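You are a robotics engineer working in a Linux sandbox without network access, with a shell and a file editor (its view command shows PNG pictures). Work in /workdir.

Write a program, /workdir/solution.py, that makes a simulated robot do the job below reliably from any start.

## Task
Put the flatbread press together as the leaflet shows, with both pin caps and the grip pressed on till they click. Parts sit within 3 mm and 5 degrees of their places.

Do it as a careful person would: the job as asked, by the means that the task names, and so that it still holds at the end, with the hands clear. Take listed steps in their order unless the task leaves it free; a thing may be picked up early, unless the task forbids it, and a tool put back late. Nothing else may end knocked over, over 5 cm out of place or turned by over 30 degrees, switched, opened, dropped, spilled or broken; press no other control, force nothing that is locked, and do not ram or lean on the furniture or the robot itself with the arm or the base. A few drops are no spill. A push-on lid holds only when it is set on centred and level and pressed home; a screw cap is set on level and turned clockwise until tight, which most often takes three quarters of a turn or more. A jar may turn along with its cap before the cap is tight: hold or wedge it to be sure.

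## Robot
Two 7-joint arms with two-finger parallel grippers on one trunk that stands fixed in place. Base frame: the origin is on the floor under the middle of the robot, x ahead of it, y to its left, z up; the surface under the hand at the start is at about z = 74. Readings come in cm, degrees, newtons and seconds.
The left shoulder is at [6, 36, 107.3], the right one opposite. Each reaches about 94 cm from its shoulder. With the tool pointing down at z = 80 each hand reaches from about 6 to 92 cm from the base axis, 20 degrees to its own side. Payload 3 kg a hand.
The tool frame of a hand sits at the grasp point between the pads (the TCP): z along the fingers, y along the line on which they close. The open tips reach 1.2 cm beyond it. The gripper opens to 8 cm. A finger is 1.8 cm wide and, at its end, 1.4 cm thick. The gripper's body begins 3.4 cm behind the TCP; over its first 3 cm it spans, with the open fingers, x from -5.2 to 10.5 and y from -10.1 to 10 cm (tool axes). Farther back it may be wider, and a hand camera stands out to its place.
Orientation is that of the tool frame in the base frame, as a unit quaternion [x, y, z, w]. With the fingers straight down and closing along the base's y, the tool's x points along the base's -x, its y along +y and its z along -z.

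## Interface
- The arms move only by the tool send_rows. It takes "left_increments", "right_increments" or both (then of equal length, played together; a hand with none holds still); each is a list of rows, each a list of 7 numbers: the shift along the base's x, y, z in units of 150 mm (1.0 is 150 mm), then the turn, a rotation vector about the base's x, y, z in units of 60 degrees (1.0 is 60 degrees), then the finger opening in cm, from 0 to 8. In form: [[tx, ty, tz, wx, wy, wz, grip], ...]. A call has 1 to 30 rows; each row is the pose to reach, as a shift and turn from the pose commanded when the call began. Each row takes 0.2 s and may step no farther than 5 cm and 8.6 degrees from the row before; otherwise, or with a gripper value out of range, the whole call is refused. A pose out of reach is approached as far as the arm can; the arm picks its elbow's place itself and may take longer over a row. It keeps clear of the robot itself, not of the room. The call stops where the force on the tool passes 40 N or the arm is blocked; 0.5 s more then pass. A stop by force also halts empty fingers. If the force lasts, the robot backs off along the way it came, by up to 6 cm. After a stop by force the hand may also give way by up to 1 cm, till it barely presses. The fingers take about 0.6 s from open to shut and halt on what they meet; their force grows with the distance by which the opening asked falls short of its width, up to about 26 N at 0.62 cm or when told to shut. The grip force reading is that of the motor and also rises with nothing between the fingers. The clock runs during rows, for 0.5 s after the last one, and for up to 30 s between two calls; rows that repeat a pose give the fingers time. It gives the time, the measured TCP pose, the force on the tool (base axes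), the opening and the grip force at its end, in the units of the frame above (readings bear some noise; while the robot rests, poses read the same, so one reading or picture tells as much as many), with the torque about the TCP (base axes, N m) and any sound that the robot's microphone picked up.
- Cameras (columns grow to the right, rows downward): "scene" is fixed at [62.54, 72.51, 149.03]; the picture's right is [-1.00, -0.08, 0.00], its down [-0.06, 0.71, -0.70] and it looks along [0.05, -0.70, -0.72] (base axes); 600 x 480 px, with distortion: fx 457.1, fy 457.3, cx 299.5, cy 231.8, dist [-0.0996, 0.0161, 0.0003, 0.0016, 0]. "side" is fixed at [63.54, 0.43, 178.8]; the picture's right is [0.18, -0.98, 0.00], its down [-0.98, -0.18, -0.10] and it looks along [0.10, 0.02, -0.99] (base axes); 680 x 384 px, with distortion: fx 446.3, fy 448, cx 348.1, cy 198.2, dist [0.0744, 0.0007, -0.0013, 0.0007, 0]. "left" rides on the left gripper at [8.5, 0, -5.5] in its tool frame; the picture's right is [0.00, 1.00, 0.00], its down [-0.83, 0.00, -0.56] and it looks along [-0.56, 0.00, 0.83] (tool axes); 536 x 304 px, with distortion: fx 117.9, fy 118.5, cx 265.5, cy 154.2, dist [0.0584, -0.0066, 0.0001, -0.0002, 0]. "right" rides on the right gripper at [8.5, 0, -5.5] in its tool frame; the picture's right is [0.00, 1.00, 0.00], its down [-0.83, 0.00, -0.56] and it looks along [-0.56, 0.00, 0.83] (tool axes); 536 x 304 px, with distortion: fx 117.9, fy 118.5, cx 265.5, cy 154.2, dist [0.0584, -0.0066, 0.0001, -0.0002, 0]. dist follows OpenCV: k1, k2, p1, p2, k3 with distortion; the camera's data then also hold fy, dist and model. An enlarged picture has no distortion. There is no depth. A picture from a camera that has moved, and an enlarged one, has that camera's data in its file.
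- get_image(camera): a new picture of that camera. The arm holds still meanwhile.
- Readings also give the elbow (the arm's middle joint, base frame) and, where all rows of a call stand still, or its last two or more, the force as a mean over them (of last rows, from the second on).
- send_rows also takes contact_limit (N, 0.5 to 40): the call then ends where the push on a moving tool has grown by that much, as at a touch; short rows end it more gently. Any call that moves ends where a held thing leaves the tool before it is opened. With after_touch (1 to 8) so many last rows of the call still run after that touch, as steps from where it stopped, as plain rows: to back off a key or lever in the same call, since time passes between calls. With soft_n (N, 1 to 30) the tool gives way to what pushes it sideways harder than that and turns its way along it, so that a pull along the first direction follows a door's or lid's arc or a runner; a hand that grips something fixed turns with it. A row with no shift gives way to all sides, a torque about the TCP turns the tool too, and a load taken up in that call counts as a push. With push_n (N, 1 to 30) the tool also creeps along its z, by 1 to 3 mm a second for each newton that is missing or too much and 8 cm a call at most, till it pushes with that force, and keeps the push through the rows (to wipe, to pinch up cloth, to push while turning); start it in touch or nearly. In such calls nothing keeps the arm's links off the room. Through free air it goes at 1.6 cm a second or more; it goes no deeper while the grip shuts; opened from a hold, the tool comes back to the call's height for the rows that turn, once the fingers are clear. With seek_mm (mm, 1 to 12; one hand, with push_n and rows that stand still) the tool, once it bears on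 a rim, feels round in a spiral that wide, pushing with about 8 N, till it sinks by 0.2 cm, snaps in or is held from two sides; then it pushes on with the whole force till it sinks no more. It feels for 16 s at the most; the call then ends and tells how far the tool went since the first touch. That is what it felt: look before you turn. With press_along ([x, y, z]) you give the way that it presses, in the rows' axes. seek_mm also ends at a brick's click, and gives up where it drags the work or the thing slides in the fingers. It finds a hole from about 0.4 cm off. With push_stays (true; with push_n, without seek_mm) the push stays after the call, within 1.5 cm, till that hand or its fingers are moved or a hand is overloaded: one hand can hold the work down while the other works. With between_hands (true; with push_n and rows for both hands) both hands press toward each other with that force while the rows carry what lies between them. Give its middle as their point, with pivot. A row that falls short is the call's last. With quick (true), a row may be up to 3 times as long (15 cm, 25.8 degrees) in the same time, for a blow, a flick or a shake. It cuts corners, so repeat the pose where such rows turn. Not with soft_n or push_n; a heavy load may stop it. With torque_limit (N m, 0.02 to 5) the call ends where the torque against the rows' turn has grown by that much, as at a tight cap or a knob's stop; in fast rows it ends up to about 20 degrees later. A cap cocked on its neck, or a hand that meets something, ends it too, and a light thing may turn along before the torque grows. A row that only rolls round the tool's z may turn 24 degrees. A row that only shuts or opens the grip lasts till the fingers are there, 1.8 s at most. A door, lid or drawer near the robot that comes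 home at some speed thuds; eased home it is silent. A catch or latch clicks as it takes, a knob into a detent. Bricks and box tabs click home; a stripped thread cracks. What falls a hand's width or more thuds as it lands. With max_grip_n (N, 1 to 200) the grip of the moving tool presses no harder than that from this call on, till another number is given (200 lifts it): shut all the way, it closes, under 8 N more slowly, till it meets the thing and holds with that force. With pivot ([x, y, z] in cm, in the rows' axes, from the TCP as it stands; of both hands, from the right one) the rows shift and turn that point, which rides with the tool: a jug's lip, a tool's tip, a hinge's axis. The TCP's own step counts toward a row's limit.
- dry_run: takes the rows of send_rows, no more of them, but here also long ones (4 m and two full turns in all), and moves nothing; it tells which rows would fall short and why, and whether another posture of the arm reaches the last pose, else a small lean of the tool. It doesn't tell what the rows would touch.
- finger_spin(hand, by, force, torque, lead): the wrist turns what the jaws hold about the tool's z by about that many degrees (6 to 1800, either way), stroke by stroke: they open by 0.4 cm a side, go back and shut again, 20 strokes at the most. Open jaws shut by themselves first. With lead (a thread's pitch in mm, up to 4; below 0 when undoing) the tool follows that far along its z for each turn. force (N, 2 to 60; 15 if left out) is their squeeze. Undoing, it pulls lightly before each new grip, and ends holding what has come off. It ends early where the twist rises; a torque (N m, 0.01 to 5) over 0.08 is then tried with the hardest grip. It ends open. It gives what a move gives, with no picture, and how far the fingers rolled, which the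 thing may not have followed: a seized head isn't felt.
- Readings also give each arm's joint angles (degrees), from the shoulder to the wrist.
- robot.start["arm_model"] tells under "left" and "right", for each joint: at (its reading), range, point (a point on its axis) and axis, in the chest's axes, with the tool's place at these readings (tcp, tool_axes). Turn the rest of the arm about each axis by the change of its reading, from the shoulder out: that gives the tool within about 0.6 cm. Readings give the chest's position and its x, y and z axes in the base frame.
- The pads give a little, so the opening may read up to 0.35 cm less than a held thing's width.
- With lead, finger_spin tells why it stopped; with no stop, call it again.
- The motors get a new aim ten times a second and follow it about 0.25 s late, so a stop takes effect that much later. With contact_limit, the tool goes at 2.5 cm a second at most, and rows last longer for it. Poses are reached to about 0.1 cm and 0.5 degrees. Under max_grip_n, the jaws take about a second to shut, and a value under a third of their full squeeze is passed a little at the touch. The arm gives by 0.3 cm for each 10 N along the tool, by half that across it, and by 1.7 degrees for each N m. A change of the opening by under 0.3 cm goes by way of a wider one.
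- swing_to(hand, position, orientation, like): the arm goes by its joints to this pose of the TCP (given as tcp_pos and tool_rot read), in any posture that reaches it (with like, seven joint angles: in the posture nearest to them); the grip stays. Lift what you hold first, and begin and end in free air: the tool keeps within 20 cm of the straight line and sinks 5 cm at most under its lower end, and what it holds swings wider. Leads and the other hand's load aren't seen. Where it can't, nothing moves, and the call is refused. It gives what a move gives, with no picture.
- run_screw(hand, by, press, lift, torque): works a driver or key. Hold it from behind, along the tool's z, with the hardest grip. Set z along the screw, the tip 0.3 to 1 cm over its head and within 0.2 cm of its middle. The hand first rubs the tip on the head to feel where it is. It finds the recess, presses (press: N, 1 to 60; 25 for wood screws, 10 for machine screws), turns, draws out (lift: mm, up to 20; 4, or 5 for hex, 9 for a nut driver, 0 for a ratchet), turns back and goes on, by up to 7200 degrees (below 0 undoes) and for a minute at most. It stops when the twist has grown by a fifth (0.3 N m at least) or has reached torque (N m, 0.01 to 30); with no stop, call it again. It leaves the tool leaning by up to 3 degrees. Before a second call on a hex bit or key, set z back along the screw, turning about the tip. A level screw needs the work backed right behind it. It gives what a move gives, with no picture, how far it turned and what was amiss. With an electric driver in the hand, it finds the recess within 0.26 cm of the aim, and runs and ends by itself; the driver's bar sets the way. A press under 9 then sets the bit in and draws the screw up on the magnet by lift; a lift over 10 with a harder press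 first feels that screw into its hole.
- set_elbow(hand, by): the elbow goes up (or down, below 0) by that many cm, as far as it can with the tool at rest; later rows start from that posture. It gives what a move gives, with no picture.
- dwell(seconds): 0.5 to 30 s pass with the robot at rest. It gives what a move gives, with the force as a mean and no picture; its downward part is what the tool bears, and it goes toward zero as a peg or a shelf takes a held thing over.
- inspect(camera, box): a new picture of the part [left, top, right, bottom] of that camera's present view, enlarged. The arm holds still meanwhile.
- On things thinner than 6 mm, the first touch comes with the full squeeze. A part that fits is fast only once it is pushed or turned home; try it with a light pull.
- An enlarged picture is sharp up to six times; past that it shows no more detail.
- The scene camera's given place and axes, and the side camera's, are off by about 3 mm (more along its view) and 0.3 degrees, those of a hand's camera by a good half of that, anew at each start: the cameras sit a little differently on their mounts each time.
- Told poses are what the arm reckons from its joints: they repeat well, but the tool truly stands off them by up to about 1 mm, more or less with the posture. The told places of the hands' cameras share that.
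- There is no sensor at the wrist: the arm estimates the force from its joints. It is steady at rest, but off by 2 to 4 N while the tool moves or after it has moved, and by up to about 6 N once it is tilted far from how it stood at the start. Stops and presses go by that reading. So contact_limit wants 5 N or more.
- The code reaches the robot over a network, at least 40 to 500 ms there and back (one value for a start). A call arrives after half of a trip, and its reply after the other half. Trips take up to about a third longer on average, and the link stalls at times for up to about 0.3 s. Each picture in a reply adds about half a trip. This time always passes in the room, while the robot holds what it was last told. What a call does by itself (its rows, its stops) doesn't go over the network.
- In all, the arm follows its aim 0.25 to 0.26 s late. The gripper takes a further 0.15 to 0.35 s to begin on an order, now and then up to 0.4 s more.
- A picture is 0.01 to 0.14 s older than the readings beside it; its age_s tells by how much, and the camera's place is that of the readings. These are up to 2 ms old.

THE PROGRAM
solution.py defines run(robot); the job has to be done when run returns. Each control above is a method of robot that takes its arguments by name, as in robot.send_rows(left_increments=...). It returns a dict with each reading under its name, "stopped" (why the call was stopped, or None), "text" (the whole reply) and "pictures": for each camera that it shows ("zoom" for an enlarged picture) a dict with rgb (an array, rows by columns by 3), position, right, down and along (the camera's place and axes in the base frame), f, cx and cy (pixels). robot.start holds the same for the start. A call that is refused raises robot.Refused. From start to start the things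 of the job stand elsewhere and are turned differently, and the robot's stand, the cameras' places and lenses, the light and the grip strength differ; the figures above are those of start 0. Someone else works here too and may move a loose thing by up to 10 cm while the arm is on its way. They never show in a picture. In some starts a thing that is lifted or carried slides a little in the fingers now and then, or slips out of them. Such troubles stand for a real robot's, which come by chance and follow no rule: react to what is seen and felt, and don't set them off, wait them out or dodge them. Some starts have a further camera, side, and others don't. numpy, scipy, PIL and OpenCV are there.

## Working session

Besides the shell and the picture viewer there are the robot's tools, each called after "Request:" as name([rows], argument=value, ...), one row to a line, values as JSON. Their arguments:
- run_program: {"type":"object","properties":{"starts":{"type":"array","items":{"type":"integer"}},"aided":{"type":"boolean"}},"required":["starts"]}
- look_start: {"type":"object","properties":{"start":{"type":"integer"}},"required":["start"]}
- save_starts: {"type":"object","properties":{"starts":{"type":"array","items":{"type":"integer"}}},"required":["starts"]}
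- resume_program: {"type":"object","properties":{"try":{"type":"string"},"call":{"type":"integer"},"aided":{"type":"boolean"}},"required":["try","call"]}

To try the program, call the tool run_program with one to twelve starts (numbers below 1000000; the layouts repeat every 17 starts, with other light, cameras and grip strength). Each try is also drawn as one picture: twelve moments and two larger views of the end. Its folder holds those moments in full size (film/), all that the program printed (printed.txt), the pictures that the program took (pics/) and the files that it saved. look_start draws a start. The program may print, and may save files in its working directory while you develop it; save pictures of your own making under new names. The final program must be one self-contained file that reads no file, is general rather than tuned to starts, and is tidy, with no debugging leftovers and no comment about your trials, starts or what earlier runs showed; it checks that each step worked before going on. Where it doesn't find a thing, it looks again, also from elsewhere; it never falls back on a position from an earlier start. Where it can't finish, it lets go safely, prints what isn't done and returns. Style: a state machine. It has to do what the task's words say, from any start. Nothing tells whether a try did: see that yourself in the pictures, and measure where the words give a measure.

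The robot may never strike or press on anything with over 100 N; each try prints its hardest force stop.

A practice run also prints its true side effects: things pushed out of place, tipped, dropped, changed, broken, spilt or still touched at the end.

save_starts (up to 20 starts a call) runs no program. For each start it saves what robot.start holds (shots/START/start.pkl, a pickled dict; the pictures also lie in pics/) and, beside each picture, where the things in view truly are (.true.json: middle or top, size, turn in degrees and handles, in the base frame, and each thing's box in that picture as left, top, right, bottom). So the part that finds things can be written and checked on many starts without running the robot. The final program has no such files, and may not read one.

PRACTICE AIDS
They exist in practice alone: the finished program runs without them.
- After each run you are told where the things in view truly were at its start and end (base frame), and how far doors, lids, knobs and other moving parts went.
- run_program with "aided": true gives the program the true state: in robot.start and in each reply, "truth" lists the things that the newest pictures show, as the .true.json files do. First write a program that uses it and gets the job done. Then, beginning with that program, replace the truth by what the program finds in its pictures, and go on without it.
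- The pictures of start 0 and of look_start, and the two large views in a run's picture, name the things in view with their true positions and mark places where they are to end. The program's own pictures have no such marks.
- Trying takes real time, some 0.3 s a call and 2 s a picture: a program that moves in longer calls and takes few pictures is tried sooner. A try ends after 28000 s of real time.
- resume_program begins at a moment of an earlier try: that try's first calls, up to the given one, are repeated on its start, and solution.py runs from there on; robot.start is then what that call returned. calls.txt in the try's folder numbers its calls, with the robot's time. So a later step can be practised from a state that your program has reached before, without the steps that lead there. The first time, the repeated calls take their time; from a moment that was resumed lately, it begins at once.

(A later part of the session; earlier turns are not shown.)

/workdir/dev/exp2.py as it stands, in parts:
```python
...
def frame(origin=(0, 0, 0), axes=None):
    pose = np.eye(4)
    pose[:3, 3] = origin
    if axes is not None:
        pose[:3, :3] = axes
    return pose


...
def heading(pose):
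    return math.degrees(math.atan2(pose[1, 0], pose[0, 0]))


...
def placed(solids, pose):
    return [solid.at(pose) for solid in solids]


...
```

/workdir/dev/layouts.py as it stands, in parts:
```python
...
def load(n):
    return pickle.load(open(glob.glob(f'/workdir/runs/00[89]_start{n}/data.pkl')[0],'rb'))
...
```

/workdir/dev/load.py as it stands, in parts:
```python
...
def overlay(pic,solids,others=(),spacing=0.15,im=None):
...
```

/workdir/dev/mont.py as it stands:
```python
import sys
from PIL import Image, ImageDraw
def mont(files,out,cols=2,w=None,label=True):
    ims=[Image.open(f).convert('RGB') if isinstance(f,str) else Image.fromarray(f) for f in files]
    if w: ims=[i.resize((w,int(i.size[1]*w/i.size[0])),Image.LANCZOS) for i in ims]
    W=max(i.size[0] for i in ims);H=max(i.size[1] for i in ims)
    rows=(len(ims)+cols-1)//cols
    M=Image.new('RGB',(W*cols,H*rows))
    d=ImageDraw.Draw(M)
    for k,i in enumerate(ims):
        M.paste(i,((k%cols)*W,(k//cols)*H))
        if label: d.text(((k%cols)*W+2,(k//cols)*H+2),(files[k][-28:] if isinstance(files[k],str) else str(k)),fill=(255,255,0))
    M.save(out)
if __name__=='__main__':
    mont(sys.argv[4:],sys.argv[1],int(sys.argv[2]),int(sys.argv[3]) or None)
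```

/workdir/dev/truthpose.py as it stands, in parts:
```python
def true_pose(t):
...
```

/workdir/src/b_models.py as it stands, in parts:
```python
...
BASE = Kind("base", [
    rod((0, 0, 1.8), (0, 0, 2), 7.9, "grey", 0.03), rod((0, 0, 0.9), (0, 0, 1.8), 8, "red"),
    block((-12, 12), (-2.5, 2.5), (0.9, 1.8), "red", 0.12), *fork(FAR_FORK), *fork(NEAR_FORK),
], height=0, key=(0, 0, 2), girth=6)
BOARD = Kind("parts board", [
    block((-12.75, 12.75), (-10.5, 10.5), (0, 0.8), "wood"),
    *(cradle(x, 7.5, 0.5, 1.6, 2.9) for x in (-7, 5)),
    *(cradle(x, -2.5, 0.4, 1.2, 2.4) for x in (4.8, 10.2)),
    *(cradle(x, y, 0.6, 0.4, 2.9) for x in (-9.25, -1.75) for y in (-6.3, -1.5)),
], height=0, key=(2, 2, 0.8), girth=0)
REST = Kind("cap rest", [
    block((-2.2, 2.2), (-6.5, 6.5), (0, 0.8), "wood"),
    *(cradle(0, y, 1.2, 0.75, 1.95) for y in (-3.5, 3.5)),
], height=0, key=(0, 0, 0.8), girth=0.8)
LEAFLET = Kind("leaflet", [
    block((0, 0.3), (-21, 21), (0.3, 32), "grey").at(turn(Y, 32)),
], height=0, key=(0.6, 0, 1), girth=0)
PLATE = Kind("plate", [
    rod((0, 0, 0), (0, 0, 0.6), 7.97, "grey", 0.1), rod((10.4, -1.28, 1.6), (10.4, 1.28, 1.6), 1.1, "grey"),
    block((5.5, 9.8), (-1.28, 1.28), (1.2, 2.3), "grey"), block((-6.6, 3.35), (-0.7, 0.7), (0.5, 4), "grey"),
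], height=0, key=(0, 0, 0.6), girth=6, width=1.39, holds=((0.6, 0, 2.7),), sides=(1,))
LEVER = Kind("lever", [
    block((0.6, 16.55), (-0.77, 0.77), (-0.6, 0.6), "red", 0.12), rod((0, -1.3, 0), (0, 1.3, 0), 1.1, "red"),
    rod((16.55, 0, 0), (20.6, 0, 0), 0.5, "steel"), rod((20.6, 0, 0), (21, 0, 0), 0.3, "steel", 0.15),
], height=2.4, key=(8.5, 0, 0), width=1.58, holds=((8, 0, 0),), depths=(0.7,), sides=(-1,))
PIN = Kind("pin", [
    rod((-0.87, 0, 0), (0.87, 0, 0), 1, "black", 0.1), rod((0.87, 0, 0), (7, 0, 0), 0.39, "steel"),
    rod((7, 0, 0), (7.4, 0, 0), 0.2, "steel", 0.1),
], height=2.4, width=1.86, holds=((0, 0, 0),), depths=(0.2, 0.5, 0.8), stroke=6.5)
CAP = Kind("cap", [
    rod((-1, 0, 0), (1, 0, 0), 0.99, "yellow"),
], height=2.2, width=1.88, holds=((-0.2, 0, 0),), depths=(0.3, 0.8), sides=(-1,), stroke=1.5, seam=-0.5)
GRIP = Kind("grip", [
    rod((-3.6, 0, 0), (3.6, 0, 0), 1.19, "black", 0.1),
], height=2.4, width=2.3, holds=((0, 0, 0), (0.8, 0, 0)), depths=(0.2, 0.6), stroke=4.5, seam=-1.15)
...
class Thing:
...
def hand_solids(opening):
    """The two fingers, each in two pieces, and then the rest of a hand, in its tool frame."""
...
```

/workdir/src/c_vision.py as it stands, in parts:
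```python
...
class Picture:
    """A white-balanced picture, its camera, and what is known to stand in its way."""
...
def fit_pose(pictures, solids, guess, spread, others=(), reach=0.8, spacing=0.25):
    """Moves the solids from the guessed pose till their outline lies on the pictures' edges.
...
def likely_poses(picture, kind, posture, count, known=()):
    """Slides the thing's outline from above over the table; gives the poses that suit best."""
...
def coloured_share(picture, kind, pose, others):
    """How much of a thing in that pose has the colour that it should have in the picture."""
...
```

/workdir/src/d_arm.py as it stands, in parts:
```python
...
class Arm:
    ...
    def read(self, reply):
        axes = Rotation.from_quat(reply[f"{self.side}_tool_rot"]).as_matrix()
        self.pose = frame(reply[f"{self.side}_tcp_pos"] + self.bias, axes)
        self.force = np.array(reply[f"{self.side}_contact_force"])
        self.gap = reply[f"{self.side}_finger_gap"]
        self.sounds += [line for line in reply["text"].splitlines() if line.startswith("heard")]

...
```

```bash
cd /workdir && cat src/f_job.py
```

```text
# ---------------------------------------------------------------- the job

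HOVER = TABLE + 11
GOOD_FIT = 0.6
SURVEY_PLACES = (((70, 24), (70, -16)), ((62, 8), (63, -30)), ((72, 38), (71, -1)))
SIDESTEPS = ((0, 0), (0, 0), (1, 1), (-1, -1), (1, -1), (-1, 1), (2, 0), (-2, 0), (0, 2), (0, -2))
MOST_TROUBLES = 10


def around(solids, margin):
    """Points that enclose the solids with a margin."""
    points = skin_of(solids, 3.0)
    return np.vstack([points + margin * offset for offset in (X, Y, -X, -Y)])


def hovering(tool):
    """The pose drawn back along the fingers till it is above everything on the table."""
    return tool @ shift(z=min((HOVER - tool[2, 3]) / tool[2, 2], -6))


class Assembly:
    """The state machine. Each state is a method that returns the next one."""

    def __init__(self, robot):
        self.robot = robot
        self.left, self.right = self.arms = [Arm(robot, side) for side in ("left", "right")]
        self.arm = self.left
        self.base = self.part = self.plan = self.way = None
        self.fitted, self.loose, self.shunned, self.views = [], [], [], []
        self.calibrated, self.idle_forces = set(), {}
        self.troubles = self.misses = self.relays = 0
        self.lost_track = False

    def run(self):
        state = self.survey
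        while state:
            try:
                state = state()
            except (Trouble, self.robot.Refused) as trouble:
                print(f"Trouble: {trouble}.")
                self.troubles += 1
                if state == self.give_up:
                    return
                state = self.recover if self.troubles < MOST_TROUBLES else self.give_up

    # ------------------------------------------------------------ what is known

    @property
    def step(self):
        return STEPS[len(self.fitted)]

    def fitted_part(self, kind):
        return [part for part in self.fitted if part.kind is kind][-1]

    def home(self):
        if self.step.kind is GRIP:
            return self.fitted_part(LEVER).pose @ GRIP_HOME
        return self.base.pose @ self.step.home

    def others(self, *left_out):
        """The solids of all known things but the part in work and those left out."""
        things = (self.base, *self.fitted, *self.loose)
        return solids_of(thing for thing in things if thing not in (None, self.part, *left_out))

    def other_arm(self, arm):
        return self.right if arm is self.left else self.left

    def shortfall(self):
        """How far the part is short of its place along its way there; infinite if it is off that way."""
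        kind, offset = self.part.kind, inverse(self.home()) @ self.part.pose
        if kind.stroke:
            lined_up = math.hypot(*offset[1:3, 3]) < 0.5 and offset[0, 0] > 0.97 and offset[0, 3] < 0.6
            return -offset[0, 3] if lined_up else math.inf
        hinge = kind.solids[1].pose
        distance, angle = apart(hinge, offset @ hinge)
        return 0.0 if distance < 0.45 and angle < 4 else math.inf

    def plan_part(self, part):
        """How to take a part so as to fit it, or else so as to lay it down for a better grasp."""
        self.part, kind, home = part, part.kind, self.home()
        obstacles = self.others()
        plan = plan_taking(self.arms, part, obstacles, lambda grasp: fitting_ways(kind, grasp, home), self.shunned)
        if plan:
            return plan
        spots = self.relay_spots()
        plan = plan_taking(self.arms, part, obstacles, lambda grasp: laying_ways(kind, grasp, spots), self.shunned)
        return plan and plan._replace(cost=plan.cost + 10)

    def relay_spots(self):
        near = self.part.pose[:3, 3] if self.part.kind is PLATE else (60, 0, TABLE)
        return free_spots(self.part.kind, self.home(), self.others(), near)

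    # ------------------------------------------------------------ moving and measuring

    def travel(self, arm, goal):
        """Goes up, across and down to the goal."""
        obstacles = self.others() + self.other_arm(arm).solids()
        if self.part and not self.arm.load:
            obstacles += solids_of([self.part])
        height = transit_height(arm, goal, obstacles)
        for pose in [raised(end, max(height - end[2, 3], 0)) for end in (arm.aim, goal)] + [goal]:
            if max(apart(arm.aim, pose)) > 0.5:
                arm.move(pose)

    def send_away(self, arm):
        if apart(arm.aim, arm.park)[0] > 2:
            self.travel(arm, arm.park)

    def draw_back(self, arm):
        """Lets go of anything between the fingers and backs out along them."""
        if arm.gap > 0.5:
            arm.set_fingers(min(8.0, max(arm.opening, arm.gap + FINGER_ROOM * (arm.opening == 0))))
        if arm.aim[2, 3] < HOVER - 1:
            arm.move(hovering(arm.aim), 2.0)

    def two_views(self, hover, solids):
        """Pictures of the solids from beside the hovering pose and from the pose itself."""
        arm = self.arm
        across = unit(hover[:3, 1] * (1, 1, 0))
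        across *= 7 if across @ (arm.shoulder - hover[:3, 3]) > 0 else -7
        pictures = []
        for pose in (frame(across) @ hover, hover):
            self.travel(arm, pose)
            if arm.opening < 8:
                arm.set_fingers(8.0)
            pictures.append(arm.look(around(solids, 2.5)))
        return pictures

    def measure_part(self, pictures):
        kind, others = self.part.kind, self.others()
        fit = fit_lying(pictures, kind, self.part.pose, others)
        if fit.quality < 0.8:
            fit = max(fit, seek(pictures, kind, others, self.others(self.base)), key=lambda f: f.quality)
        if fit.quality < GOOD_FIT:
            self.lost_track = True
            raise Trouble(f"the {kind.name} is not where it was last seen")
        poses = [along(fit.pose[:3, 3], fit.pose[:3, 0]) if kind.stroke else fit.pose]
        if kind.seam:
            poses.append(poses[0] @ turn(Z, 180))
            poses.sort(key=lambda pose: -mouth_evidence(pictures, kind, pose))
        self.part.pose = poses[0]

    def measure_load(self, picture):
        """Finds how the part sits in the fingers; tells whether it was found."""
        arm, load = self.arm, self.arm.load
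        best = Fit(None, 0.0, 0.0)
        for sag in (0, 7, -7, 15, -15, 24, -24, 35, -35):
            fit = fit_pose([picture], load.kind.solids, arm.pose @ turn(Y, sag) @ load.pose,
                           (0.1, 0.05, 0.1, 0, 1.5, 0.5), self.others(), spacing=0.15)
            if fit.quality > best.quality + 0.1:
                best = fit
            if best.quality > 0.8:
                break
        if best.quality > 0.45:
            load.pose = inverse(arm.pose) @ best.pose
        return best.quality > 0.45

    def measure_press(self, pictures):
        """Finds the base anew; the fitted parts go along with it."""
        fit = fit_pose(pictures, BASE.solids, self.base.pose, (0.3, 0.3, 0.03, 0, 0, 2), self.others(self.base))
        if fit.quality < 0.45:
            self.lost_track = True
            raise Trouble("the base is not where it was last seen")
        change = fit.pose @ inverse(self.base.pose)
        for thing in (self.base, *self.fitted):
            thing.pose = change @ thing.pose

    def measure_hinged(self, pictures, kind):
        """Finds how a pinned part has swung aside within the play of its hinge."""
        part = self.fitted_part(kind)
        fit = fit_pose(pictures, kind.solids, part.pose, (0.03, 0.1, 0.02, 0, 0.1, 1.5), self.others(part))
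        if fit.quality > 0.45:
            part.pose = fit.pose

    def look_past_load(self, points):
        """A picture in which the held part is measured and then counted as standing in the way."""
        arm = self.arm
        load = placed(solids_of([arm.load]), arm.pose)
        picture = arm.look(np.vstack([points, around(load[-2:], 0.8)]), self.other_arm(arm).solids())
        found = self.measure_load(picture)
        picture.screens += placed(solids_of([arm.load]), arm.pose)
        return picture, found

    def pull_off(self):
        """Draws the held part back along its axis, lightly; tells whether it came."""
        arm = self.arm
        start = arm.aim
        gone = (inverse(self.home()) @ start @ arm.load.pose)[0, 3] + self.part.kind.stroke
        if arm.move(frame(-(gone + 0.7) * self.home()[:3, 0]) @ start, 0.2, touch=8):
            return True
        if apart(start, arm.pose)[0] > 0.7:
            raise Trouble(f"the {self.part.kind.name} sticks")
        arm.move(start)
        return False

    def heard_click(self):
        return any("snap" in sound or "click" in sound for arm in self.arms for sound in arm.sounds)

    # ------------------------------------------------------------ states

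    def survey(self):
        """Looks over the table, from further places if need be, till the base and a part are seen."""
        free = [arm for arm in self.arms if not arm.load]
        if self.arm.load:
            self.send_away(self.arm)
        for places in SURVEY_PLACES:
            pictures = []
            for arm in sorted(free, key=lambda a: a.sign * (a.aim[1, 3] - places[a is self.right][1])):
                x, y = places[arm is self.right]
                self.travel(arm, upright(x, y, TABLE + 30) @ turn(Y, 10))
                arm.set_fingers(8.0)
                if arm not in self.calibrated and arm.calibrate():
                    self.calibrated.add(arm)
                pictures.append(arm.look([(50, y - 25, TABLE), (50, y + 25, TABLE), (104, y, TABLE + 4)]))
            if self.calibrated.issuperset(free) and self.recognise(pictures):
                self.lost_track = False
                return self.carry if self.arm.load else self.choose
        raise Trouble("the base or the next part is not to be seen")

    def recognise(self, pictures):
        """Finds all things anew; tells whether the base and the next part are among them."""
        fit = seek(pictures, BASE, (), ())
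        if fit.quality < 0.4:
            return False
        for part in self.fitted:
            part.pose = fit.pose @ inverse(self.base.pose) @ part.pose
        self.base, self.loose = Thing(BASE, fit.pose), []
        held = bool(self.arm.load)
        self.part = self.part if held else None
        parts = sorted((step.kind for step in STEPS[len(self.fitted) + held:]), key=lambda kind: kind is PIN)
        for kind in (LEAFLET, BOARD, *parts, REST):
            fit = seek(pictures, kind, self.others(), self.others(self.base))
            if fit.quality > GOOD_FIT:
                self.loose.append(Thing(kind, fit.pose))
            if fit.quality > GOOD_FIT and kind is LEAFLET:
                for picture in pictures:
                    picture.screens += solids_of(self.loose[-1:])
        return held or not parts or any(thing.kind is self.step.kind for thing in self.loose)

    def choose(self):
        """Picks out the part for the next step."""
        if len(self.fitted) == len(STEPS):
            return self.true_up
        parts = [thing for thing in self.loose if thing.kind is self.step.kind]
        if not parts:
            return self.survey
        for part in parts:
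            if part.kind.seam and part.pose[:3, 0] @ self.home()[:3, 0] < 0:
                part.pose = part.pose @ turn(Z, 180)
        plans = [(plan, part) for part in parts for plan in [self.plan_part(part)] if plan]
        if not plans:
            self.lost_track = True
            raise Trouble(f"no {self.step.kind.name} lies where a hand can take it")
        self.plan, self.part = min(plans, key=lambda entry: entry[0].cost)
        return self.approach

    def approach(self):
        """Goes over the part and measures it from close by."""
        for _ in range(3):
            self.arm, hover = self.plan.arm, hovering(self.plan.tool)
            self.send_away(self.other_arm(self.arm))
            self.measure_part(self.two_views(hover, solids_of([self.part])))
            if not self.part.kind.seam and self.shortfall() < 3.5:
                return self.accept
            self.plan = self.plan_part(self.part)
            if not self.plan:
                raise Trouble(f"the {self.part.kind.name} lies where no hand can take it")
            if self.plan.arm is self.arm and apart(hover, hovering(self.plan.tool))[1] < 40:
                return self.pick
        raise Trouble(f"the {self.part.kind.name} does not look the same twice")

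    def pick(self):
        """Takes the part, a little higher each time the fingers also catch its cradle."""
        arm, tool, kind = self.arm, self.plan.tool, self.part.kind
        arm.opening = kind.width + FINGER_ROOM
        arm.move(hovering(tool))
        if not arm.move(tool, 0.5, touch=8):
            self.shunned.append(tool)
            raise Trouble(f"the hand met something on its way down to the {kind.name}")
        arm.set_fingers(0.0)
        for _ in range(3):
            if kind.width + 0.1 < arm.gap < kind.width + 0.6:
                arm.set_fingers(kind.width + FINGER_ROOM)
                arm.move(arm.aim @ shift(z=-0.12))
                arm.set_fingers(0.0)
        if abs(arm.gap - kind.width) > 0.15:
            self.shunned.append(tool)
            raise Trouble(f"the fingers closed to {arm.gap} cm, which is not the {kind.name}")
        arm.load = Thing(kind, inverse(arm.aim) @ tool @ inverse(self.plan.grasp))
        if self.shortfall() < kind.stroke and not self.pull_off():
            return self.release
        arm.move(raised(arm.aim, 3.5), 1.0)
        self.misses = 0
        return self.carry

    def carry(self):
        """Brings the part over its place and measures the press from there."""
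        arm, kind = self.arm, self.part.kind
        self.send_away(self.other_arm(arm))
        _, found = self.look_past_load(around(placed(solids_of([arm.load]), arm.pose), 1.5))
        self.way = easiest(arm, fitting_ways(kind, inverse(arm.load.pose), self.home()), kind.width, self.others())
        if not found or not self.way.poses:
            return self.lay_down
        self.travel(arm, raised(self.way.poses[0], 6 if kind.stroke else 4))
        self.views = [self.look_past_load(around(solids_of([self.base]), 0.5))[0]]
        self.measure_press(self.views)
        return self.brace if kind is CAP else self.line_up

    def lay_down(self):
        """Lays the part on the table, to take it again in a better way."""
        arm, kind = self.arm, self.part.kind
        way = easiest(arm, laying_ways(kind, inverse(arm.load.pose), self.relay_spots()), kind.width, self.others())
        tool = way.poses[0] if way.poses else self.plan.tool
        self.travel(arm, raised(tool, 3))
        arm.move(raised(tool, -0.05), 0.3, touch=7)
        self.part.pose = arm.pose @ arm.load.pose
        self.draw_back(arm)
        self.relays += 1
        self.plan = self.plan_part(self.part)
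        if self.relays > 3 or not self.plan:
            raise Trouble(f"no grasp was found in which the {kind.name} can be fitted")
        return self.approach

    def brace(self):
        """Pushes the pin home with the other hand's shut fingers, which stay against its head."""
        helper, pin = self.other_arm(self.arm), self.fitted_part(PIN)
        home = self.base.pose @ STEPS[len(self.fitted) - 1].home
        hand = [solid for pose in (self.arm.aim, *self.way.poses) for solid in self.arm.solids(pose)]
        way = easiest(helper, bracing_ways(home), 0.0, self.others(pin) + placed(PIN.solids, home) + hand)
        if not way.poses:
            raise Trouble("the head of the pin is out of reach")
        start, end = way.poses
        self.travel(helper, raised(start, 7))
        helper.set_fingers(0.0)
        if not helper.move(start, 0.5, touch=8):
            raise Trouble("the hand met something on its way down behind the pin")
        self.idle_forces[helper] = helper.force
        helper.move(frame(0.35 * home[:3, 0]) @ end, 0.25, touch=9)
        if (end[:3, 3] - helper.pose[:3, 3]) @ home[:3, 0] > 0.3:
            raise Trouble("the pin does not go home")
        pin.pose = home
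        return self.line_up

    def line_up(self):
        """Measures the held part and its place in one picture and sets the one before the other."""
        arm, kind = self.arm, self.part.kind
        if self.misses == len(SIDESTEPS):
            raise Trouble(f"the {kind.name} does not go into its place")
        arm.move(raised(self.way.poses[0], 2.0 if kind.stroke else 0.4), 1.5)
        joint = apply(self.home(), kind.solids[-1 if kind.stroke else 1].pose[:3, 3])
        picture, _ = self.look_past_load(around([rod(joint, joint + Z, 1)], 2.5))
        self.measure_press(self.views + [picture])
        if kind is GRIP:
            self.measure_hinged(self.views + [picture], LEVER)
        ways = fitting_ways(kind, inverse(arm.load.pose), self.home())
        self.way = easiest(arm, (Way(cost + apart(arm.aim, poses[0])[1], poses) for cost, poses in ways))
        if not self.way.poses or apart(arm.aim, self.way.poses[0])[1] > 6:
            raise Trouble(f"the {kind.name} has shifted in the fingers")
        return self.slide_on if kind.stroke else self.seat

    def seat(self):
        """Lowers the plate or the lever till its hinge lies in the fork."""
        aside = frame(0.1 * SIDESTEPS[self.misses][0] * self.home()[:3, 1])
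        above, down = (aside @ pose for pose in self.way.poses)
        self.arm.move(above)
        self.arm.move(raised(down, -0.2), 0.25, touch=6)
        if self.arm.pose[2, 3] < down[2, 3] + 0.5:
            return self.release
        self.misses += 1
        return self.line_up

    def slide_on(self):
        """Slides a pin into its bore, or a cap or the grip onto its end."""
        arm, home, (start, end) = self.arm, self.home(), self.way.poses
        for each in self.arms:
            each.sounds.clear()
        arm.move(frame(0.18 * home[:3, 1:3] @ SIDESTEPS[self.misses]) @ start, 1.0)
        self.idle_forces[arm] = arm.force
        arm.move(end, 0.25, touch=9)
        if apart(arm.pose, end)[0] < 0.6:
            return self.release if self.part.kind is PIN else self.press
        if not self.pull_off():
            return self.release
        self.misses += 1
        return self.line_up

    def press(self):
        """Presses a cap or the grip on till it clicks; at a cap both hands push alike."""
        axis = self.home()[:3, 0]
        ways = {self.arm: axis}
        if self.part.kind is CAP:
            ways[self.other_arm(self.arm)] = -axis
        for _ in range(30):
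            pushes = {arm: (self.idle_forces[arm] - arm.force) @ way for arm, way in ways.items()}
            if self.heard_click():
                return self.release
            if max(pushes.values()) > 28 or apart(self.arm.pose, self.way.poses[1])[0] > 0.8:
                break
            arm = min(pushes, key=pushes.get)
            arm.move(frame(0.08 * ways[arm]) @ arm.aim)
        for arm, way in ways.items():
            arm.move(frame(-0.015 * pushes[arm] * way) @ arm.aim)
        if not self.pull_off():
            return self.release
        raise Trouble(f"the {self.part.kind.name} did not click on")

    def release(self):
        self.part.pose = self.arm.pose @ self.arm.load.pose
        self.draw_back(self.other_arm(self.arm))
        self.draw_back(self.arm)
        self.send_away(self.other_arm(self.arm))
        return self.check

    def check(self):
        """Looks whether the part sits in its place."""
        kind = self.part.kind
        pictures = self.two_views(self.arm.aim, solids_of([self.part]) + placed(kind.solids, self.home() @ shift(3)))
        self.measure_part(pictures)
        for picture in pictures:
            picture.screens += solids_of([self.part])
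        self.measure_press(pictures)
        if self.shortfall() > (3.5 if kind is PIN else 0.6):
            raise Trouble(f"the {kind.name} does not sit in its place")
        return self.accept

    def accept(self):
        print(f"The {self.step.name} is in place.")
        self.loose = [thing for thing in self.loose if thing is not self.part]
        self.fitted.append(self.part)
        self.part, self.shunned = None, []
        self.troubles = self.relays = 0
        return self.choose

    def true_up(self):
        """Looks at the whole press, and pinches plate and lever into line if they lie askew."""
        pinch = self.base.pose @ shift(1.5, 0, 6.1)
        ways = [Way(0.0, [pinch @ turn(Y, lean) @ turn(Z, spin) @ DOWN]) for lean in (0, -10) for spin in (0, 180)]
        options = {arm: easiest(arm, ways, LEVER.width, self.others()) for arm in self.arms}
        arm = self.arm = min(options, key=lambda each: options[each].cost)
        self.send_away(self.other_arm(arm))
        for tool in options[arm].poses * 3:
            pictures = self.two_views(raised(tool, 10), solids_of([self.base]))
            self.measure_press(pictures)
            for kind in (PLATE, LEVER):
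                self.measure_hinged(pictures, kind)
            ends = (self.fitted_part(PLATE).pose, self.fitted_part(LEVER).pose @ GRIP_HOME)
            if all(abs((inverse(self.base.pose) @ end)[1, 3]) < 0.15 for end in ends):
                break
            arm.set_fingers(LEVER.width + 2 * FINGER_ROOM)
            middle = (inverse(self.base.pose) @ tool)[1, 3] * self.base.pose[:3, 1]
            if arm.move(frame(-middle) @ tool, 0.5, touch=8):
                arm.set_fingers(0.0)
            self.draw_back(arm)
        return self.finish

    def finish(self):
        for arm in self.arms:
            self.send_away(arm)
        print("The press is put together.")

    def recover(self):
        """Gets the hands clear after a trouble and takes the step up again."""
        arm = self.arm
        self.draw_back(self.other_arm(arm))
        if arm.load and arm.gap > arm.load.kind.width - 0.5:
            self.part.pose = arm.pose @ arm.load.pose
            if self.shortfall() < self.part.kind.stroke:
                return self.release
            arm.move(raised(arm.aim, max(HOVER - arm.aim[2, 3], 0)))
            if self.misses == len(SIDESTEPS):
                return self.lay_down
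            return self.survey if self.lost_track else self.carry
        if arm.load:
            self.lost_track |= apart(arm.pose, self.part.pose)[0] > 12
            arm.set_fingers(FINGER_ROOM)
        self.draw_back(arm)
        return self.survey if self.lost_track or not self.base else self.choose

    def give_up(self):
        """Says what is not done, sets down what is held and gets the hands clear."""
        print("Not done:", ", ".join(step.name for step in STEPS[len(self.fitted):]) or "the last look at the press")
        self.draw_back(self.other_arm(self.arm))
        if self.arm.load and self.shortfall() >= self.part.kind.stroke:
            self.travel(self.arm, raised(self.plan.tool, 3))
            self.arm.move(self.plan.tool, 0.3, touch=7)
        self.draw_back(self.arm)
        for arm in self.arms:
            self.send_away(arm)


def run(robot):
    Assembly(robot).run()
```

```bash
cd /workdir && cat dev/debug.py dev/build.py dev/load.py dev/layouts.py dev/truthpose.py dev/t_find.py dev/t_plan.py dev/wire.py; cat runs/012_start7/printed.txt | head -40
```

```text
# ================= development instrumentation (not in the final file)
import pickle as _pk, time as _tm, sys as _sys
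np.set_printoptions(precision=2, suppress=True, linewidth=200)
_S = dict(n=0, truth=[], t=0.0, calls=0)
exec(_TRUTH_SRC)
def _err(kind, pose):
    best = None
    for t in _S['truth']:
        k, T = true_pose(t)
        if k is kind:
            off = {PIN: 3.25, LEVER: 9.95, GRIP: -0.2}.get(k, 0)
            c = apply(pose, (1.75, 0, 2) if k is PLATE else (0, 0, 3.85) if k is BASE else (9.65, 0, 13.3) if k is LEAFLET else (off, 0, {BOARD: 1.45, REST: 1.05}.get(k, 0)))
            e = c - t['centre']
            if best is None or np.linalg.norm(e) < np.linalg.norm(best[0]): best = (e, t)
    return ' ERR %s (%s,%s)' % (best[0], best[1]['yaw'], best[1]['tilt']) if best else ''
def _ps(T): return '%s h%.1f p%.1f' % (T[:3, 3], heading(T), math.degrees(math.asin(np.clip(T[2, 0], -1, 1))))
class _Robot:
    def __init__(s, r): s._r = r; s.Refused = r.Refused; s.start = r.start
    def __getattr__(s, name):
        def call(**kw):
            r = getattr(s._r, name)(**kw); _S['calls'] += 1
            _S['t'] = r.get('t', _S['t'])
            if name == 'inspect':
                _S['truth'] = r.get('truth') or []; _S['data'] = r['pictures']['zoom']
            if name == 'send_rows':
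                side = [k for k in kw if 'incr' in k][0].split('_')[0]
                x = [l[:110] for l in r['text'].split('\n') if not l.startswith(('left_', 'right_', 'chest', 't:', 'left joints', 'right joints', 'stops so'))]
                x = ['TOUCH' if 'as was asked' in l else l for l in x]
                if x or 'contact_limit' in kw or _S.get('state') == 'press':
                    print('      #%d' % _S['calls'], side[0], r[side + '_tcp_pos'], 'F', r[side + '_contact_force'], 'gap', r[side + '_finger_gap'], r[side + '_gripper_force'], x or '')
                elif kw[side + '_increments'][-1][-1] == 0 and _S.get('state') == 'pick':
                    print('      #%d' % _S['calls'], side[0], r[side + '_tcp_pos'], 'gap', r[side + '_finger_gap'], r[side + '_gripper_force'])
            return r
        return call
_look = Arm.look
def _look2(self, points, screens=()):
    p = _look(self, points, screens); _S['n'] += 1; p.n = _S['n']
    d = dict(_S['data']); cv2.imwrite('v%03d.png' % p.n, d.pop('rgb')[..., ::-1])
    job = _S['job']
    world = [(t.kind.name, t.pose, t is job.part) for t in (job.base, *job.fitted, *job.loose) if t]
    _pk.dump(dict(data=d, pose=p.pose, tool=self.pose, gap=self.gap, gains=self.gains, truth=_S['truth'], side=self.side, state=_S.get('state'), world=world,
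                  part=job.part and (job.part.kind.name, job.part.pose), load=self.load and (self.load.kind.name, self.load.pose), other=(job.other_arm(self).pose, job.other_arm(self).gap)), open('v%03d.pkl' % p.n, 'wb'))
    return p
Arm.look = _look2
_fit_pose = fit_pose
def fit_pose(*a, **k):
    f = _fit_pose(*a, **k); _S.setdefault('fits', []).append(f); return f
_fit_lying = fit_lying
def fit_lying(*a, **k):
    f = _fit_lying(*a, **k); _S['fits'][-2:] = [f]; return f
_seek = seek
def seek(pictures, kind, others, known):
    f = _seek(pictures, kind, others, known)
    print('    seek', [p.n for p in pictures], kind.name, 'q%.2f' % f.quality, f.pose is not None and _ps(f.pose) + _err(kind, f.pose)); return f
def _wrap(name, show):
    old = getattr(Assembly, name)
    def new(self, *a):
        _S['fits'] = []
        try: return old(self, *a)
        finally:
            b = max(_S['fits'], key=lambda f: f.quality)
            print('   ', name[8:], 'v%d' % _S['n'], 'q%.2f/%.0f' % (b.quality, b.seen), show(self, *a))
    setattr(Assembly, name, new)
def _show_part(s, pics):
    k, T = s.part.kind, s.part.pose
    return k.name + ' ' + _ps(T) + _err(k, T) + (' mouth %.2f/%.2f' % (mouth_evidence(pics, k, T), mouth_evidence(pics, k, T @ turn(Z, 180))) if k.seam else '')
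_wrap('measure_part', _show_part)
_wrap('measure_load', lambda s, p: 'off ' + _ps(s.plan.grasp @ s.arm.load.pose) + _err(s.part.kind, s.arm.pose @ s.arm.load.pose))
_wrap('measure_press', lambda s, p: _ps(s.base.pose) + _err(BASE, s.base.pose))
_wrap('measure_hinged', lambda s, p, k: k.name + ' ' + _ps(inverse(s.base.pose) @ s.fitted_part(k).pose) + _err(k, s.fitted_part(k).pose))
def _state(name):
    old = getattr(Assembly, name)
    def new(self):
        _S['state'] = name; _S['job'] = self
        extra = ''
        if name == 'pick': l, sp, _ = self.arm._lean_and_spin(self.plan.tool); extra = '%s cost %.1f lean %s spin %.0f' % (self.arm.side, self.plan.cost, l[:2].round(), sp)
        print('[%.0fs #%d] %s' % (_S['t'], _S['calls'], name), extra)
        return old(self)
    setattr(Assembly, name, new)
for _n in 'survey approach pick carry lay_down brace line_up seat slide_on press release check true_up recover give_up'.split(): _state(_n)
def run(robot):
    t0 = _tm.time(); c0 = _tm.process_time()
    Assembly(_Robot(robot)).run()
    print('real %.0fs cpu %.0fs pictures %d' % (_tm.time() - t0, _tm.process_time() - c0, _S['n']))
import glob,sys
parts=[open(f).read().rstrip('\n') for f in sorted(glob.glob('/workdir/src/*.py'))]
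s='\n\n\n'.join(parts)+'\n'
if 'final' not in sys.argv:
    s+='_TRUTH_SRC=%r\n'%open('/workdir/dev/truthpose.py').read()+open('/workdir/dev/debug.py').read()
    for f in sys.argv[1:]: s+=open(f).read()
open('/workdir/solution.py','w').write(s);compile(s,'solution.py','exec');print(len(s.split('\n')),'lines')
import glob,sys,pickle,os
sys.path.insert(0,'/workdir/dev')
from mont import mont
for _f in sorted(glob.glob('/workdir/src/*.py')):
    exec(compile(open(_f).read(),_f,'exec'))
np.set_printoptions(precision=3,suppress=True,linewidth=170)
def overlay(pic,solids,others=(),spacing=0.15,im=None):
    if im is None: im=np.clip(pic.rgb,0,255).astype(np.uint8).copy()
    c=Contour(pic,solids,others,0.1,spacing)
    if len(c.points):
        o,t=c.match(np.zeros(len(c.points)),0.03)
        for p,w in zip(c.pixels,t):
            cv2.circle(im,(int(p[0]*16),int(p[1]*16)),12,(0,255,0) if w>0.2 else (255,0,255),-1,cv2.LINE_AA,4)
    return im
import pickle,glob
def load(n):
    return pickle.load(open(glob.glob(f'/workdir/runs/00[89]_start{n}/data.pkl')[0],'rb'))
def things(d):
    out={}
    for k,v in d.items():
        for t in (v.get('truth') or []) if isinstance(v,dict) else []:
            out[(t['name'],round(t['centre'][0]/3),round(t['centre'][1]/3))]=t
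    res=[]
    for t in out.values():
        if not any(u['name']==t['name'] and abs(u['centre'][0]-t['centre'][0])+abs(u['centre'][1]-t['centre'][1])<2 for u in res): res.append(t)
    return res
if __name__=='__main__':
    allt={}
    for n in range(17,34):
        d=load(n);T=things(d);allt[n%17]=T
        print(n%17,[(t['name'],t['centre'],t['size'],t['yaw']) for t in T if 'leaf' in t['name'] or 'rest' in t['name']],[ (t['name'],t['centre']) for t in T if not any(k in t['name'] for k in('press','pin','rest','grip','board'))])
    pickle.dump(allt,open('/workdir/dev/layouts.pkl','wb'))
    print(T[0])
def true_pose(t):
    c=np.array(t['centre']);n=t['name'];h=t['yaw']+90
    R=turn(Z,h)
    if n=='press base': return BASE,shift(c[0],c[1],74)@R
    if n=='press plate': return PLATE,shift(c[0],c[1],74)@R@shift(-1.75)
    if n=='press lever': return LEVER,shift(*c)@R@shift(-9.95)
    if n=='parts board': return BOARD,shift(c[0],c[1],74)@R
    if n=='cap rest': return REST,shift(c[0],c[1],74)@R
    if n=='press leaflet': return LEAFLET,shift(c[0],c[1],74)@R@shift(-9.65)
    if n=='hinge pin': return PIN,shift(*c)@turn(Z,h+95.5)@shift(-3.25)
    if n=='pin cap': return CAP,shift(*c)@turn(Z,t['yaw']+180)
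    if n=='lever grip': return GRIP,shift(*c)@turn(Z,h+180)
    return None,None
exec(open('/workdir/dev/load.py').read());exec(open('/workdir/dev/truthpose.py').read())
from layouts import load,things
import time
MOUNT=frame((8.5,0,-5.49),np.array([[0,1,0],[-.8269,0,-.5623],[-.5623,0,.8269]]).T)
def pic(d,h,key='_survey'):
    z=d[h+'_fingers']['pictures']['zoom']
    f=fit_pose([Picture(z,MOUNT)],placed(PAD_FACES,inverse(MOUNT)),MOUNT,(.2,.2,.3,.01,.01,.2),PAD_BODIES,reach=.6,spacing=.06)
    C=MOUNT@inverse(f.pose)@MOUNT;p=Picture(z,C)
    w=np.median(p.sample(p.project([(.9,s*5.2,zz) for s in(-1,1) for zz in np.linspace(-.2,.7,8)])),axis=0)
    z=d[h+key]['pictures']['zoom'];T=Picture.told_pose(z)@inverse(MOUNT)
    return Picture(z,T@C,w.mean()/w,placed(hand_solids(8)[:5],T))
if __name__=='__main__':
  for n in map(int,sys.argv[1:]):
    d=load(n);P={h:pic(d,h) for h in('left','right')};TT=[true_pose(t) for t in things(d)]
    for k,h in((BASE,'left'),(PLATE,'left'),(REST,'left'),(CAP,'left'),(BOARD,'right'),(LEVER,'right'),(PIN,'right'),(GRIP,'right')):
        t0=time.time();c=likely_poses(P[h],k,frame(),6);t1=time.time()
        fits=[fit_pose([P[h]],k.solids,g,(1,1,1 if k.height else .01,0,0,10),reach=1.2,spacing=.25+k.solids[0].half.max()/30) for g in c]
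        out=[]
        for f in sorted(fits,key=lambda f:-f.quality):
            e=min((apart(T,f.pose) for kk,T in TT if kk is k),default=(99,99))
            out.append('%.2f(%.1f,%d)'%(f.quality,*e))
        print(n,k.name[:8].ljust(8),'%.1f %.1f'%(t1-t0,time.time()-t1),*out)
exec(open('/workdir/dev/load.py').read());exec(open('/workdir/dev/truthpose.py').read())
import time
LAY=pickle.load(open('/workdir/dev/layouts.pkl','rb'))
def fake(side):
    a=Arm.__new__(Arm);a.side=side;a.sign=1 if side=='left' else -1;a.shoulder=np.array([6,36*a.sign,107.3]);a.gap=1.9;return a
arms=[fake('left'),fake('right')]
def desc(a,T):
    l,s,t=a._lean_and_spin(T);return '(%d,%d|%d)'%(*l[:2],s)
for n in map(int,sys.argv[1:]):
    things=[Thing(*true_pose(t)) for t in LAY[n]];base=[t for t in things if t.kind is BASE][0];done=[]
    for st in STEPS:
        t0=time.time()
        part=max((t for t in things if t.kind is st.kind and t not in done),key=lambda t:t.pose[0,3]);home=base.pose@st.home;out=''
        obs=solids_of(t for t in things if t is not part)
        p=plan_taking(arms,part,obs,lambda g:fitting_ways(st.kind,g,home))
        if not p:
            spots=free_spots(st.kind,home,obs,np.array([60,0,74]) if st.kind.stroke else part.pose[:3,3])
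            p=plan_taking(arms,part,obs,lambda g:laying_ways(st.kind,g,spots))
            if p:
                part.pose=easiest(p.arm,laying_ways(st.kind,p.grasp,spots),st.kind.width,obs).poses[0]@inverse(p.grasp)
                out='RELAY %s %s %s '%(p.arm.side[0],desc(p.arm,p.tool),part.pose[:2,3])
                p=plan_taking(arms,part,obs,lambda g:fitting_ways(st.kind,g,home))
        if p:
            w=easiest(p.arm,fitting_ways(st.kind,p.grasp,home),st.kind.width,obs)
            out+='%s %.1f %s %s rest%.1f'%(p.arm.side[0],p.cost,desc(p.arm,p.tool),desc(p.arm,w.poses[1]),apart(w.poses[1]@inverse(p.grasp),home)[0])
            if st.kind is CAP:
                b=easiest(arms[1],bracing_ways(done[-1].pose),0.,obs+arms[0].solids(w.poses[1])+arms[0].solids(raised(w.poses[0],4)))
                out+=' brace %.1f %s'%(b.cost,desc(arms[1],b.poses[1]) if b.poses else None)
        else: out+='NONE'
        print(n,st.name,out,'%.0fs'%(time.time()-t0))
        part.pose=home;done.append(part)
def wire(im,p,solids,k=1,col=(0,0,255)):
    for s in solids:
        pts,_=s.outline(p.eye,.12)
        for q in p.project(pts)*k+(k-1)/2:
            if 0<q[0]<im.shape[1] and 0<q[1]<im.shape[0]: cv2.circle(im,(int(q[0]*16),int(q[1]*16)),8,col,-1,cv2.LINE_AA,4)
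    return im
MOUNT=frame((8.5,0,-5.49),np.array([[0,1,0],[-.8269,0,-.5623],[-.5623,0,.8269]]).T)
def pic5(n):
    cur=None
    for l in open('/workdir/runs/005_start5/printed.txt'):
        m=l.split()[0]
        if m in('left','right'):cur=m
        if m==n:break
    d=pickle.load(open(f'/workdir/runs/005_start5/{n}.pkl','rb'))['pictures']['zoom']
    T=Picture.told_pose(d)@inverse(MOUNT)
    return Picture(d,T@shift(*{'left':(.11,.06,.22),'right':(.1,-.04,.24)}[cur])@MOUNT,(.94,1,1.06),placed(hand_solids(8)[:5],T))
[2s #4] survey 
    seek [2, 4] base q0.00 False
    seek [5, 6] base q0.00 False
    seek [7, 8] base q0.00 False
Trouble: the base or the next part is not to be seen.
[29s #24] recover 
[34s #26] survey 
    seek [9, 10] base q0.00 False
    seek [11, 12] base q0.00 False
    seek [13, 14] base q0.00 False
Trouble: the base or the next part is not to be seen.
[61s #44] recover 
[66s #46] survey 
    seek [15, 16] base q0.00 False
    seek [17, 18] base q0.00 False
    seek [19, 20] base q0.00 False
Trouble: the base or the next part is not to be seen.
[91s #64] recover 
[96s #66] survey 
    seek [21, 22] base q0.00 False
    seek [23, 24] base q0.00 False
    seek [25, 26] base q0.00 False
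Trouble: the base or the next part is not to be seen.
[120s #84] recover 
[125s #86] survey 
    seek [27, 28] base q0.00 False
    seek [29, 30] base q0.00 False
    seek [31, 32] base q0.00 False
Trouble: the base or the next part is not to be seen.
[150s #104] recover 
[155s #106] survey 
    seek [33, 34] base q0.00 False
    seek [35, 36] base q0.00 False
    seek [37, 38] base q0.00 False
Trouble: the base or the next part is not to be seen.
[182s #124] recover 
[187s #126] survey 
    seek [39, 40] base q0.00 False
    seek [41, 42] base q0.00 False
    seek [43, 44] base q0.00 False
```

View /workdir/start0/pics/000_scene.png

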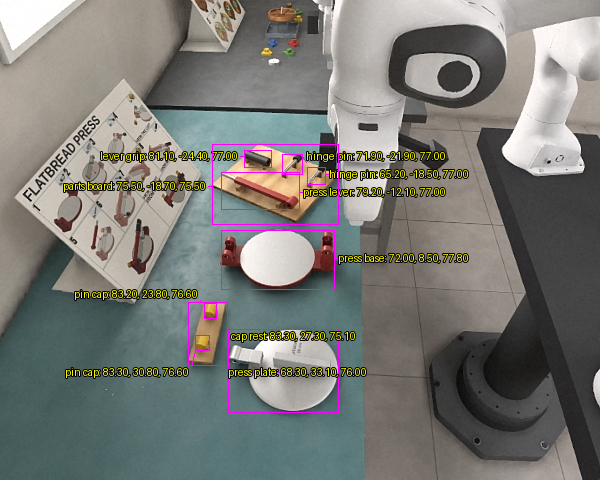

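```bash
cd /workdir && cat > dev/rp.py <<'EOF'
# replay helper: V(run,n) -> Picture with .d (saved state)
exec(open('/workdir/dev/load.py').read());exec(open('/workdir/dev/truthpose.py').read())
import time
KINDS={k.name:k for k in (BASE,BOARD,REST,LEAFLET,PLATE,LEVER,PIN,CAP,GRIP)}
def V(run,n):
    f=glob.glob(f'/workdir/runs/{run}*')[0]+'/v%03d'%n
    d=pickle.load(open(f+'.pkl','rb'));data=dict(d['data'],rgb=cv2.imread(f+'.png')[...,::-1])
    p=Picture(data,d['pose'],d['gains'],placed(hand_solids(round(d['gap'],1))[:5],d['tool']));p.d=d;p.n=n
    p.world=[Thing(KINDS[k],T) for k,T,isp in d['world'] if not isp]
    p.part=d['part'] and Thing(KINDS[d['part'][0]],d['part'][1])
    p.load=d['load'] and Thing(KINDS[d['load'][0]],d['tool']@d['load'][1])
    p.true=[true_pose(t) for t in d['truth']]
    return p
def raw(p): return np.clip(p.rgb,0,255).astype(np.uint8).copy()
def save(ims,name='/tmp/o.png',cols=2,w=800):
    ims=[cv2.resize(i,(w,int(i.shape[0]*w/i.shape[1])),interpolation=cv2.INTER_AREA if i.shape[1]>w else cv2.INTER_CUBIC) for i in ims]
    rows=[]
    for i in range(0,len(ims),cols):
        r=ims[i:i+cols];h=max(a.shape[0] for a in r)
        r=[np.pad(a,((0,h-a.shape[0]),(0,0),(0,0))) for a in r]+[np.zeros((h,w,3),np.uint8)]*(cols-len(r))
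        rows.append(np.hstack(r))
    cv2.imwrite(name,np.vstack(rows)[...,::-1])
def ps(T): return '%s h%.1f p%.1f'%(T[:3,3].round(2),heading(T),math.degrees(math.asin(np.clip(T[2,0],-1,1))))
EOF
cat > /tmp/a.py <<'EOF'
exec(open('/workdir/dev/rp.py').read())
P=[V('012',2),V('012',4)]
print([p.size for p in P],P[0].d['gains'])
ims=[]
for p in P:
    im=raw(p)
    for k,T in p.true:
        if k: overlay(p,placed(k.solids,T),im=im,spacing=.4)
    ims.append(im)
    g=likely_poses(p,BASE,frame(),6)
    for x in g:
        f=fit_pose(P,BASE.solids,x,(1,1,0,0,0,10),(),1.2,.4)
        print(ps(x),ps(f.pose),f.quality,coloured_share(p,BASE,f.pose,()))
save(ims,cols=1,w=1100)
EOF
python3 /tmp/a.py
```

```text
[array([536, 306]), array([536, 306])] [0.949 0.991 1.067]
[71.72  3.96 74.  ] h3.0 p0.0 [71.87  3.42 74.  ] h-0.1 p-0.0 0.7451791885461971 0.0
[71.72  3.96 74.  ] h177.0 p0.0 [71.86  3.42 74.  ] h179.9 p-0.0 0.6025319045046074 0.0
[71.07  3.96 74.  ] h-141.0 p0.0 [71.9   3.43 74.  ] h-159.1 p0.0 0.44610584337536646 0.0
[71.07  3.96 74.  ] h48.0 p0.0 [71.88  3.42 74.  ] h39.3 p-0.0 0.37850467289719625 0.0
[71.07  3.96 74.  ] h90.0 p0.0 [71.88  3.43 74.  ] h87.1 p-0.0 0.39181848151193316 0.0
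[71.07  3.96 74.  ] h-93.0 p0.0 [71.88  3.41 74.  ] h-95.0 p0.0 0.3787222702991878 0.0
[71.72  2.64 74.  ] h0.0 p0.0 [71.87  3.42 74.  ] h-0.1 p-0.0 0.7450879816681297 0.0
[71.72  2.64 74.  ] h180.0 p0.0 [71.86  3.42 74.  ] h179.9 p-0.0 0.6030561170374773 0.0
[71.72  2.64 74.  ] h-45.0 p0.0 [71.9   3.41 74.  ] h-42.9 p0.0 0.38853243962224926 0.0
[71.72  2.64 74.  ] h135.0 p0.0 [71.88  3.42 74.  ] h141.5 p-0.0 0.40268022348013083 0.0
[71.72  2.64 74.  ] h69.0 p0.0 [71.88  3.42 74.  ] h75.2 p-0.0 0.39972336185397744 0.0
[71.72  2.64 74.  ] h-111.0 p0.0 [71.88  3.42 74.  ] h-111.0 p0.0 0.40233358894022314 0.0
```

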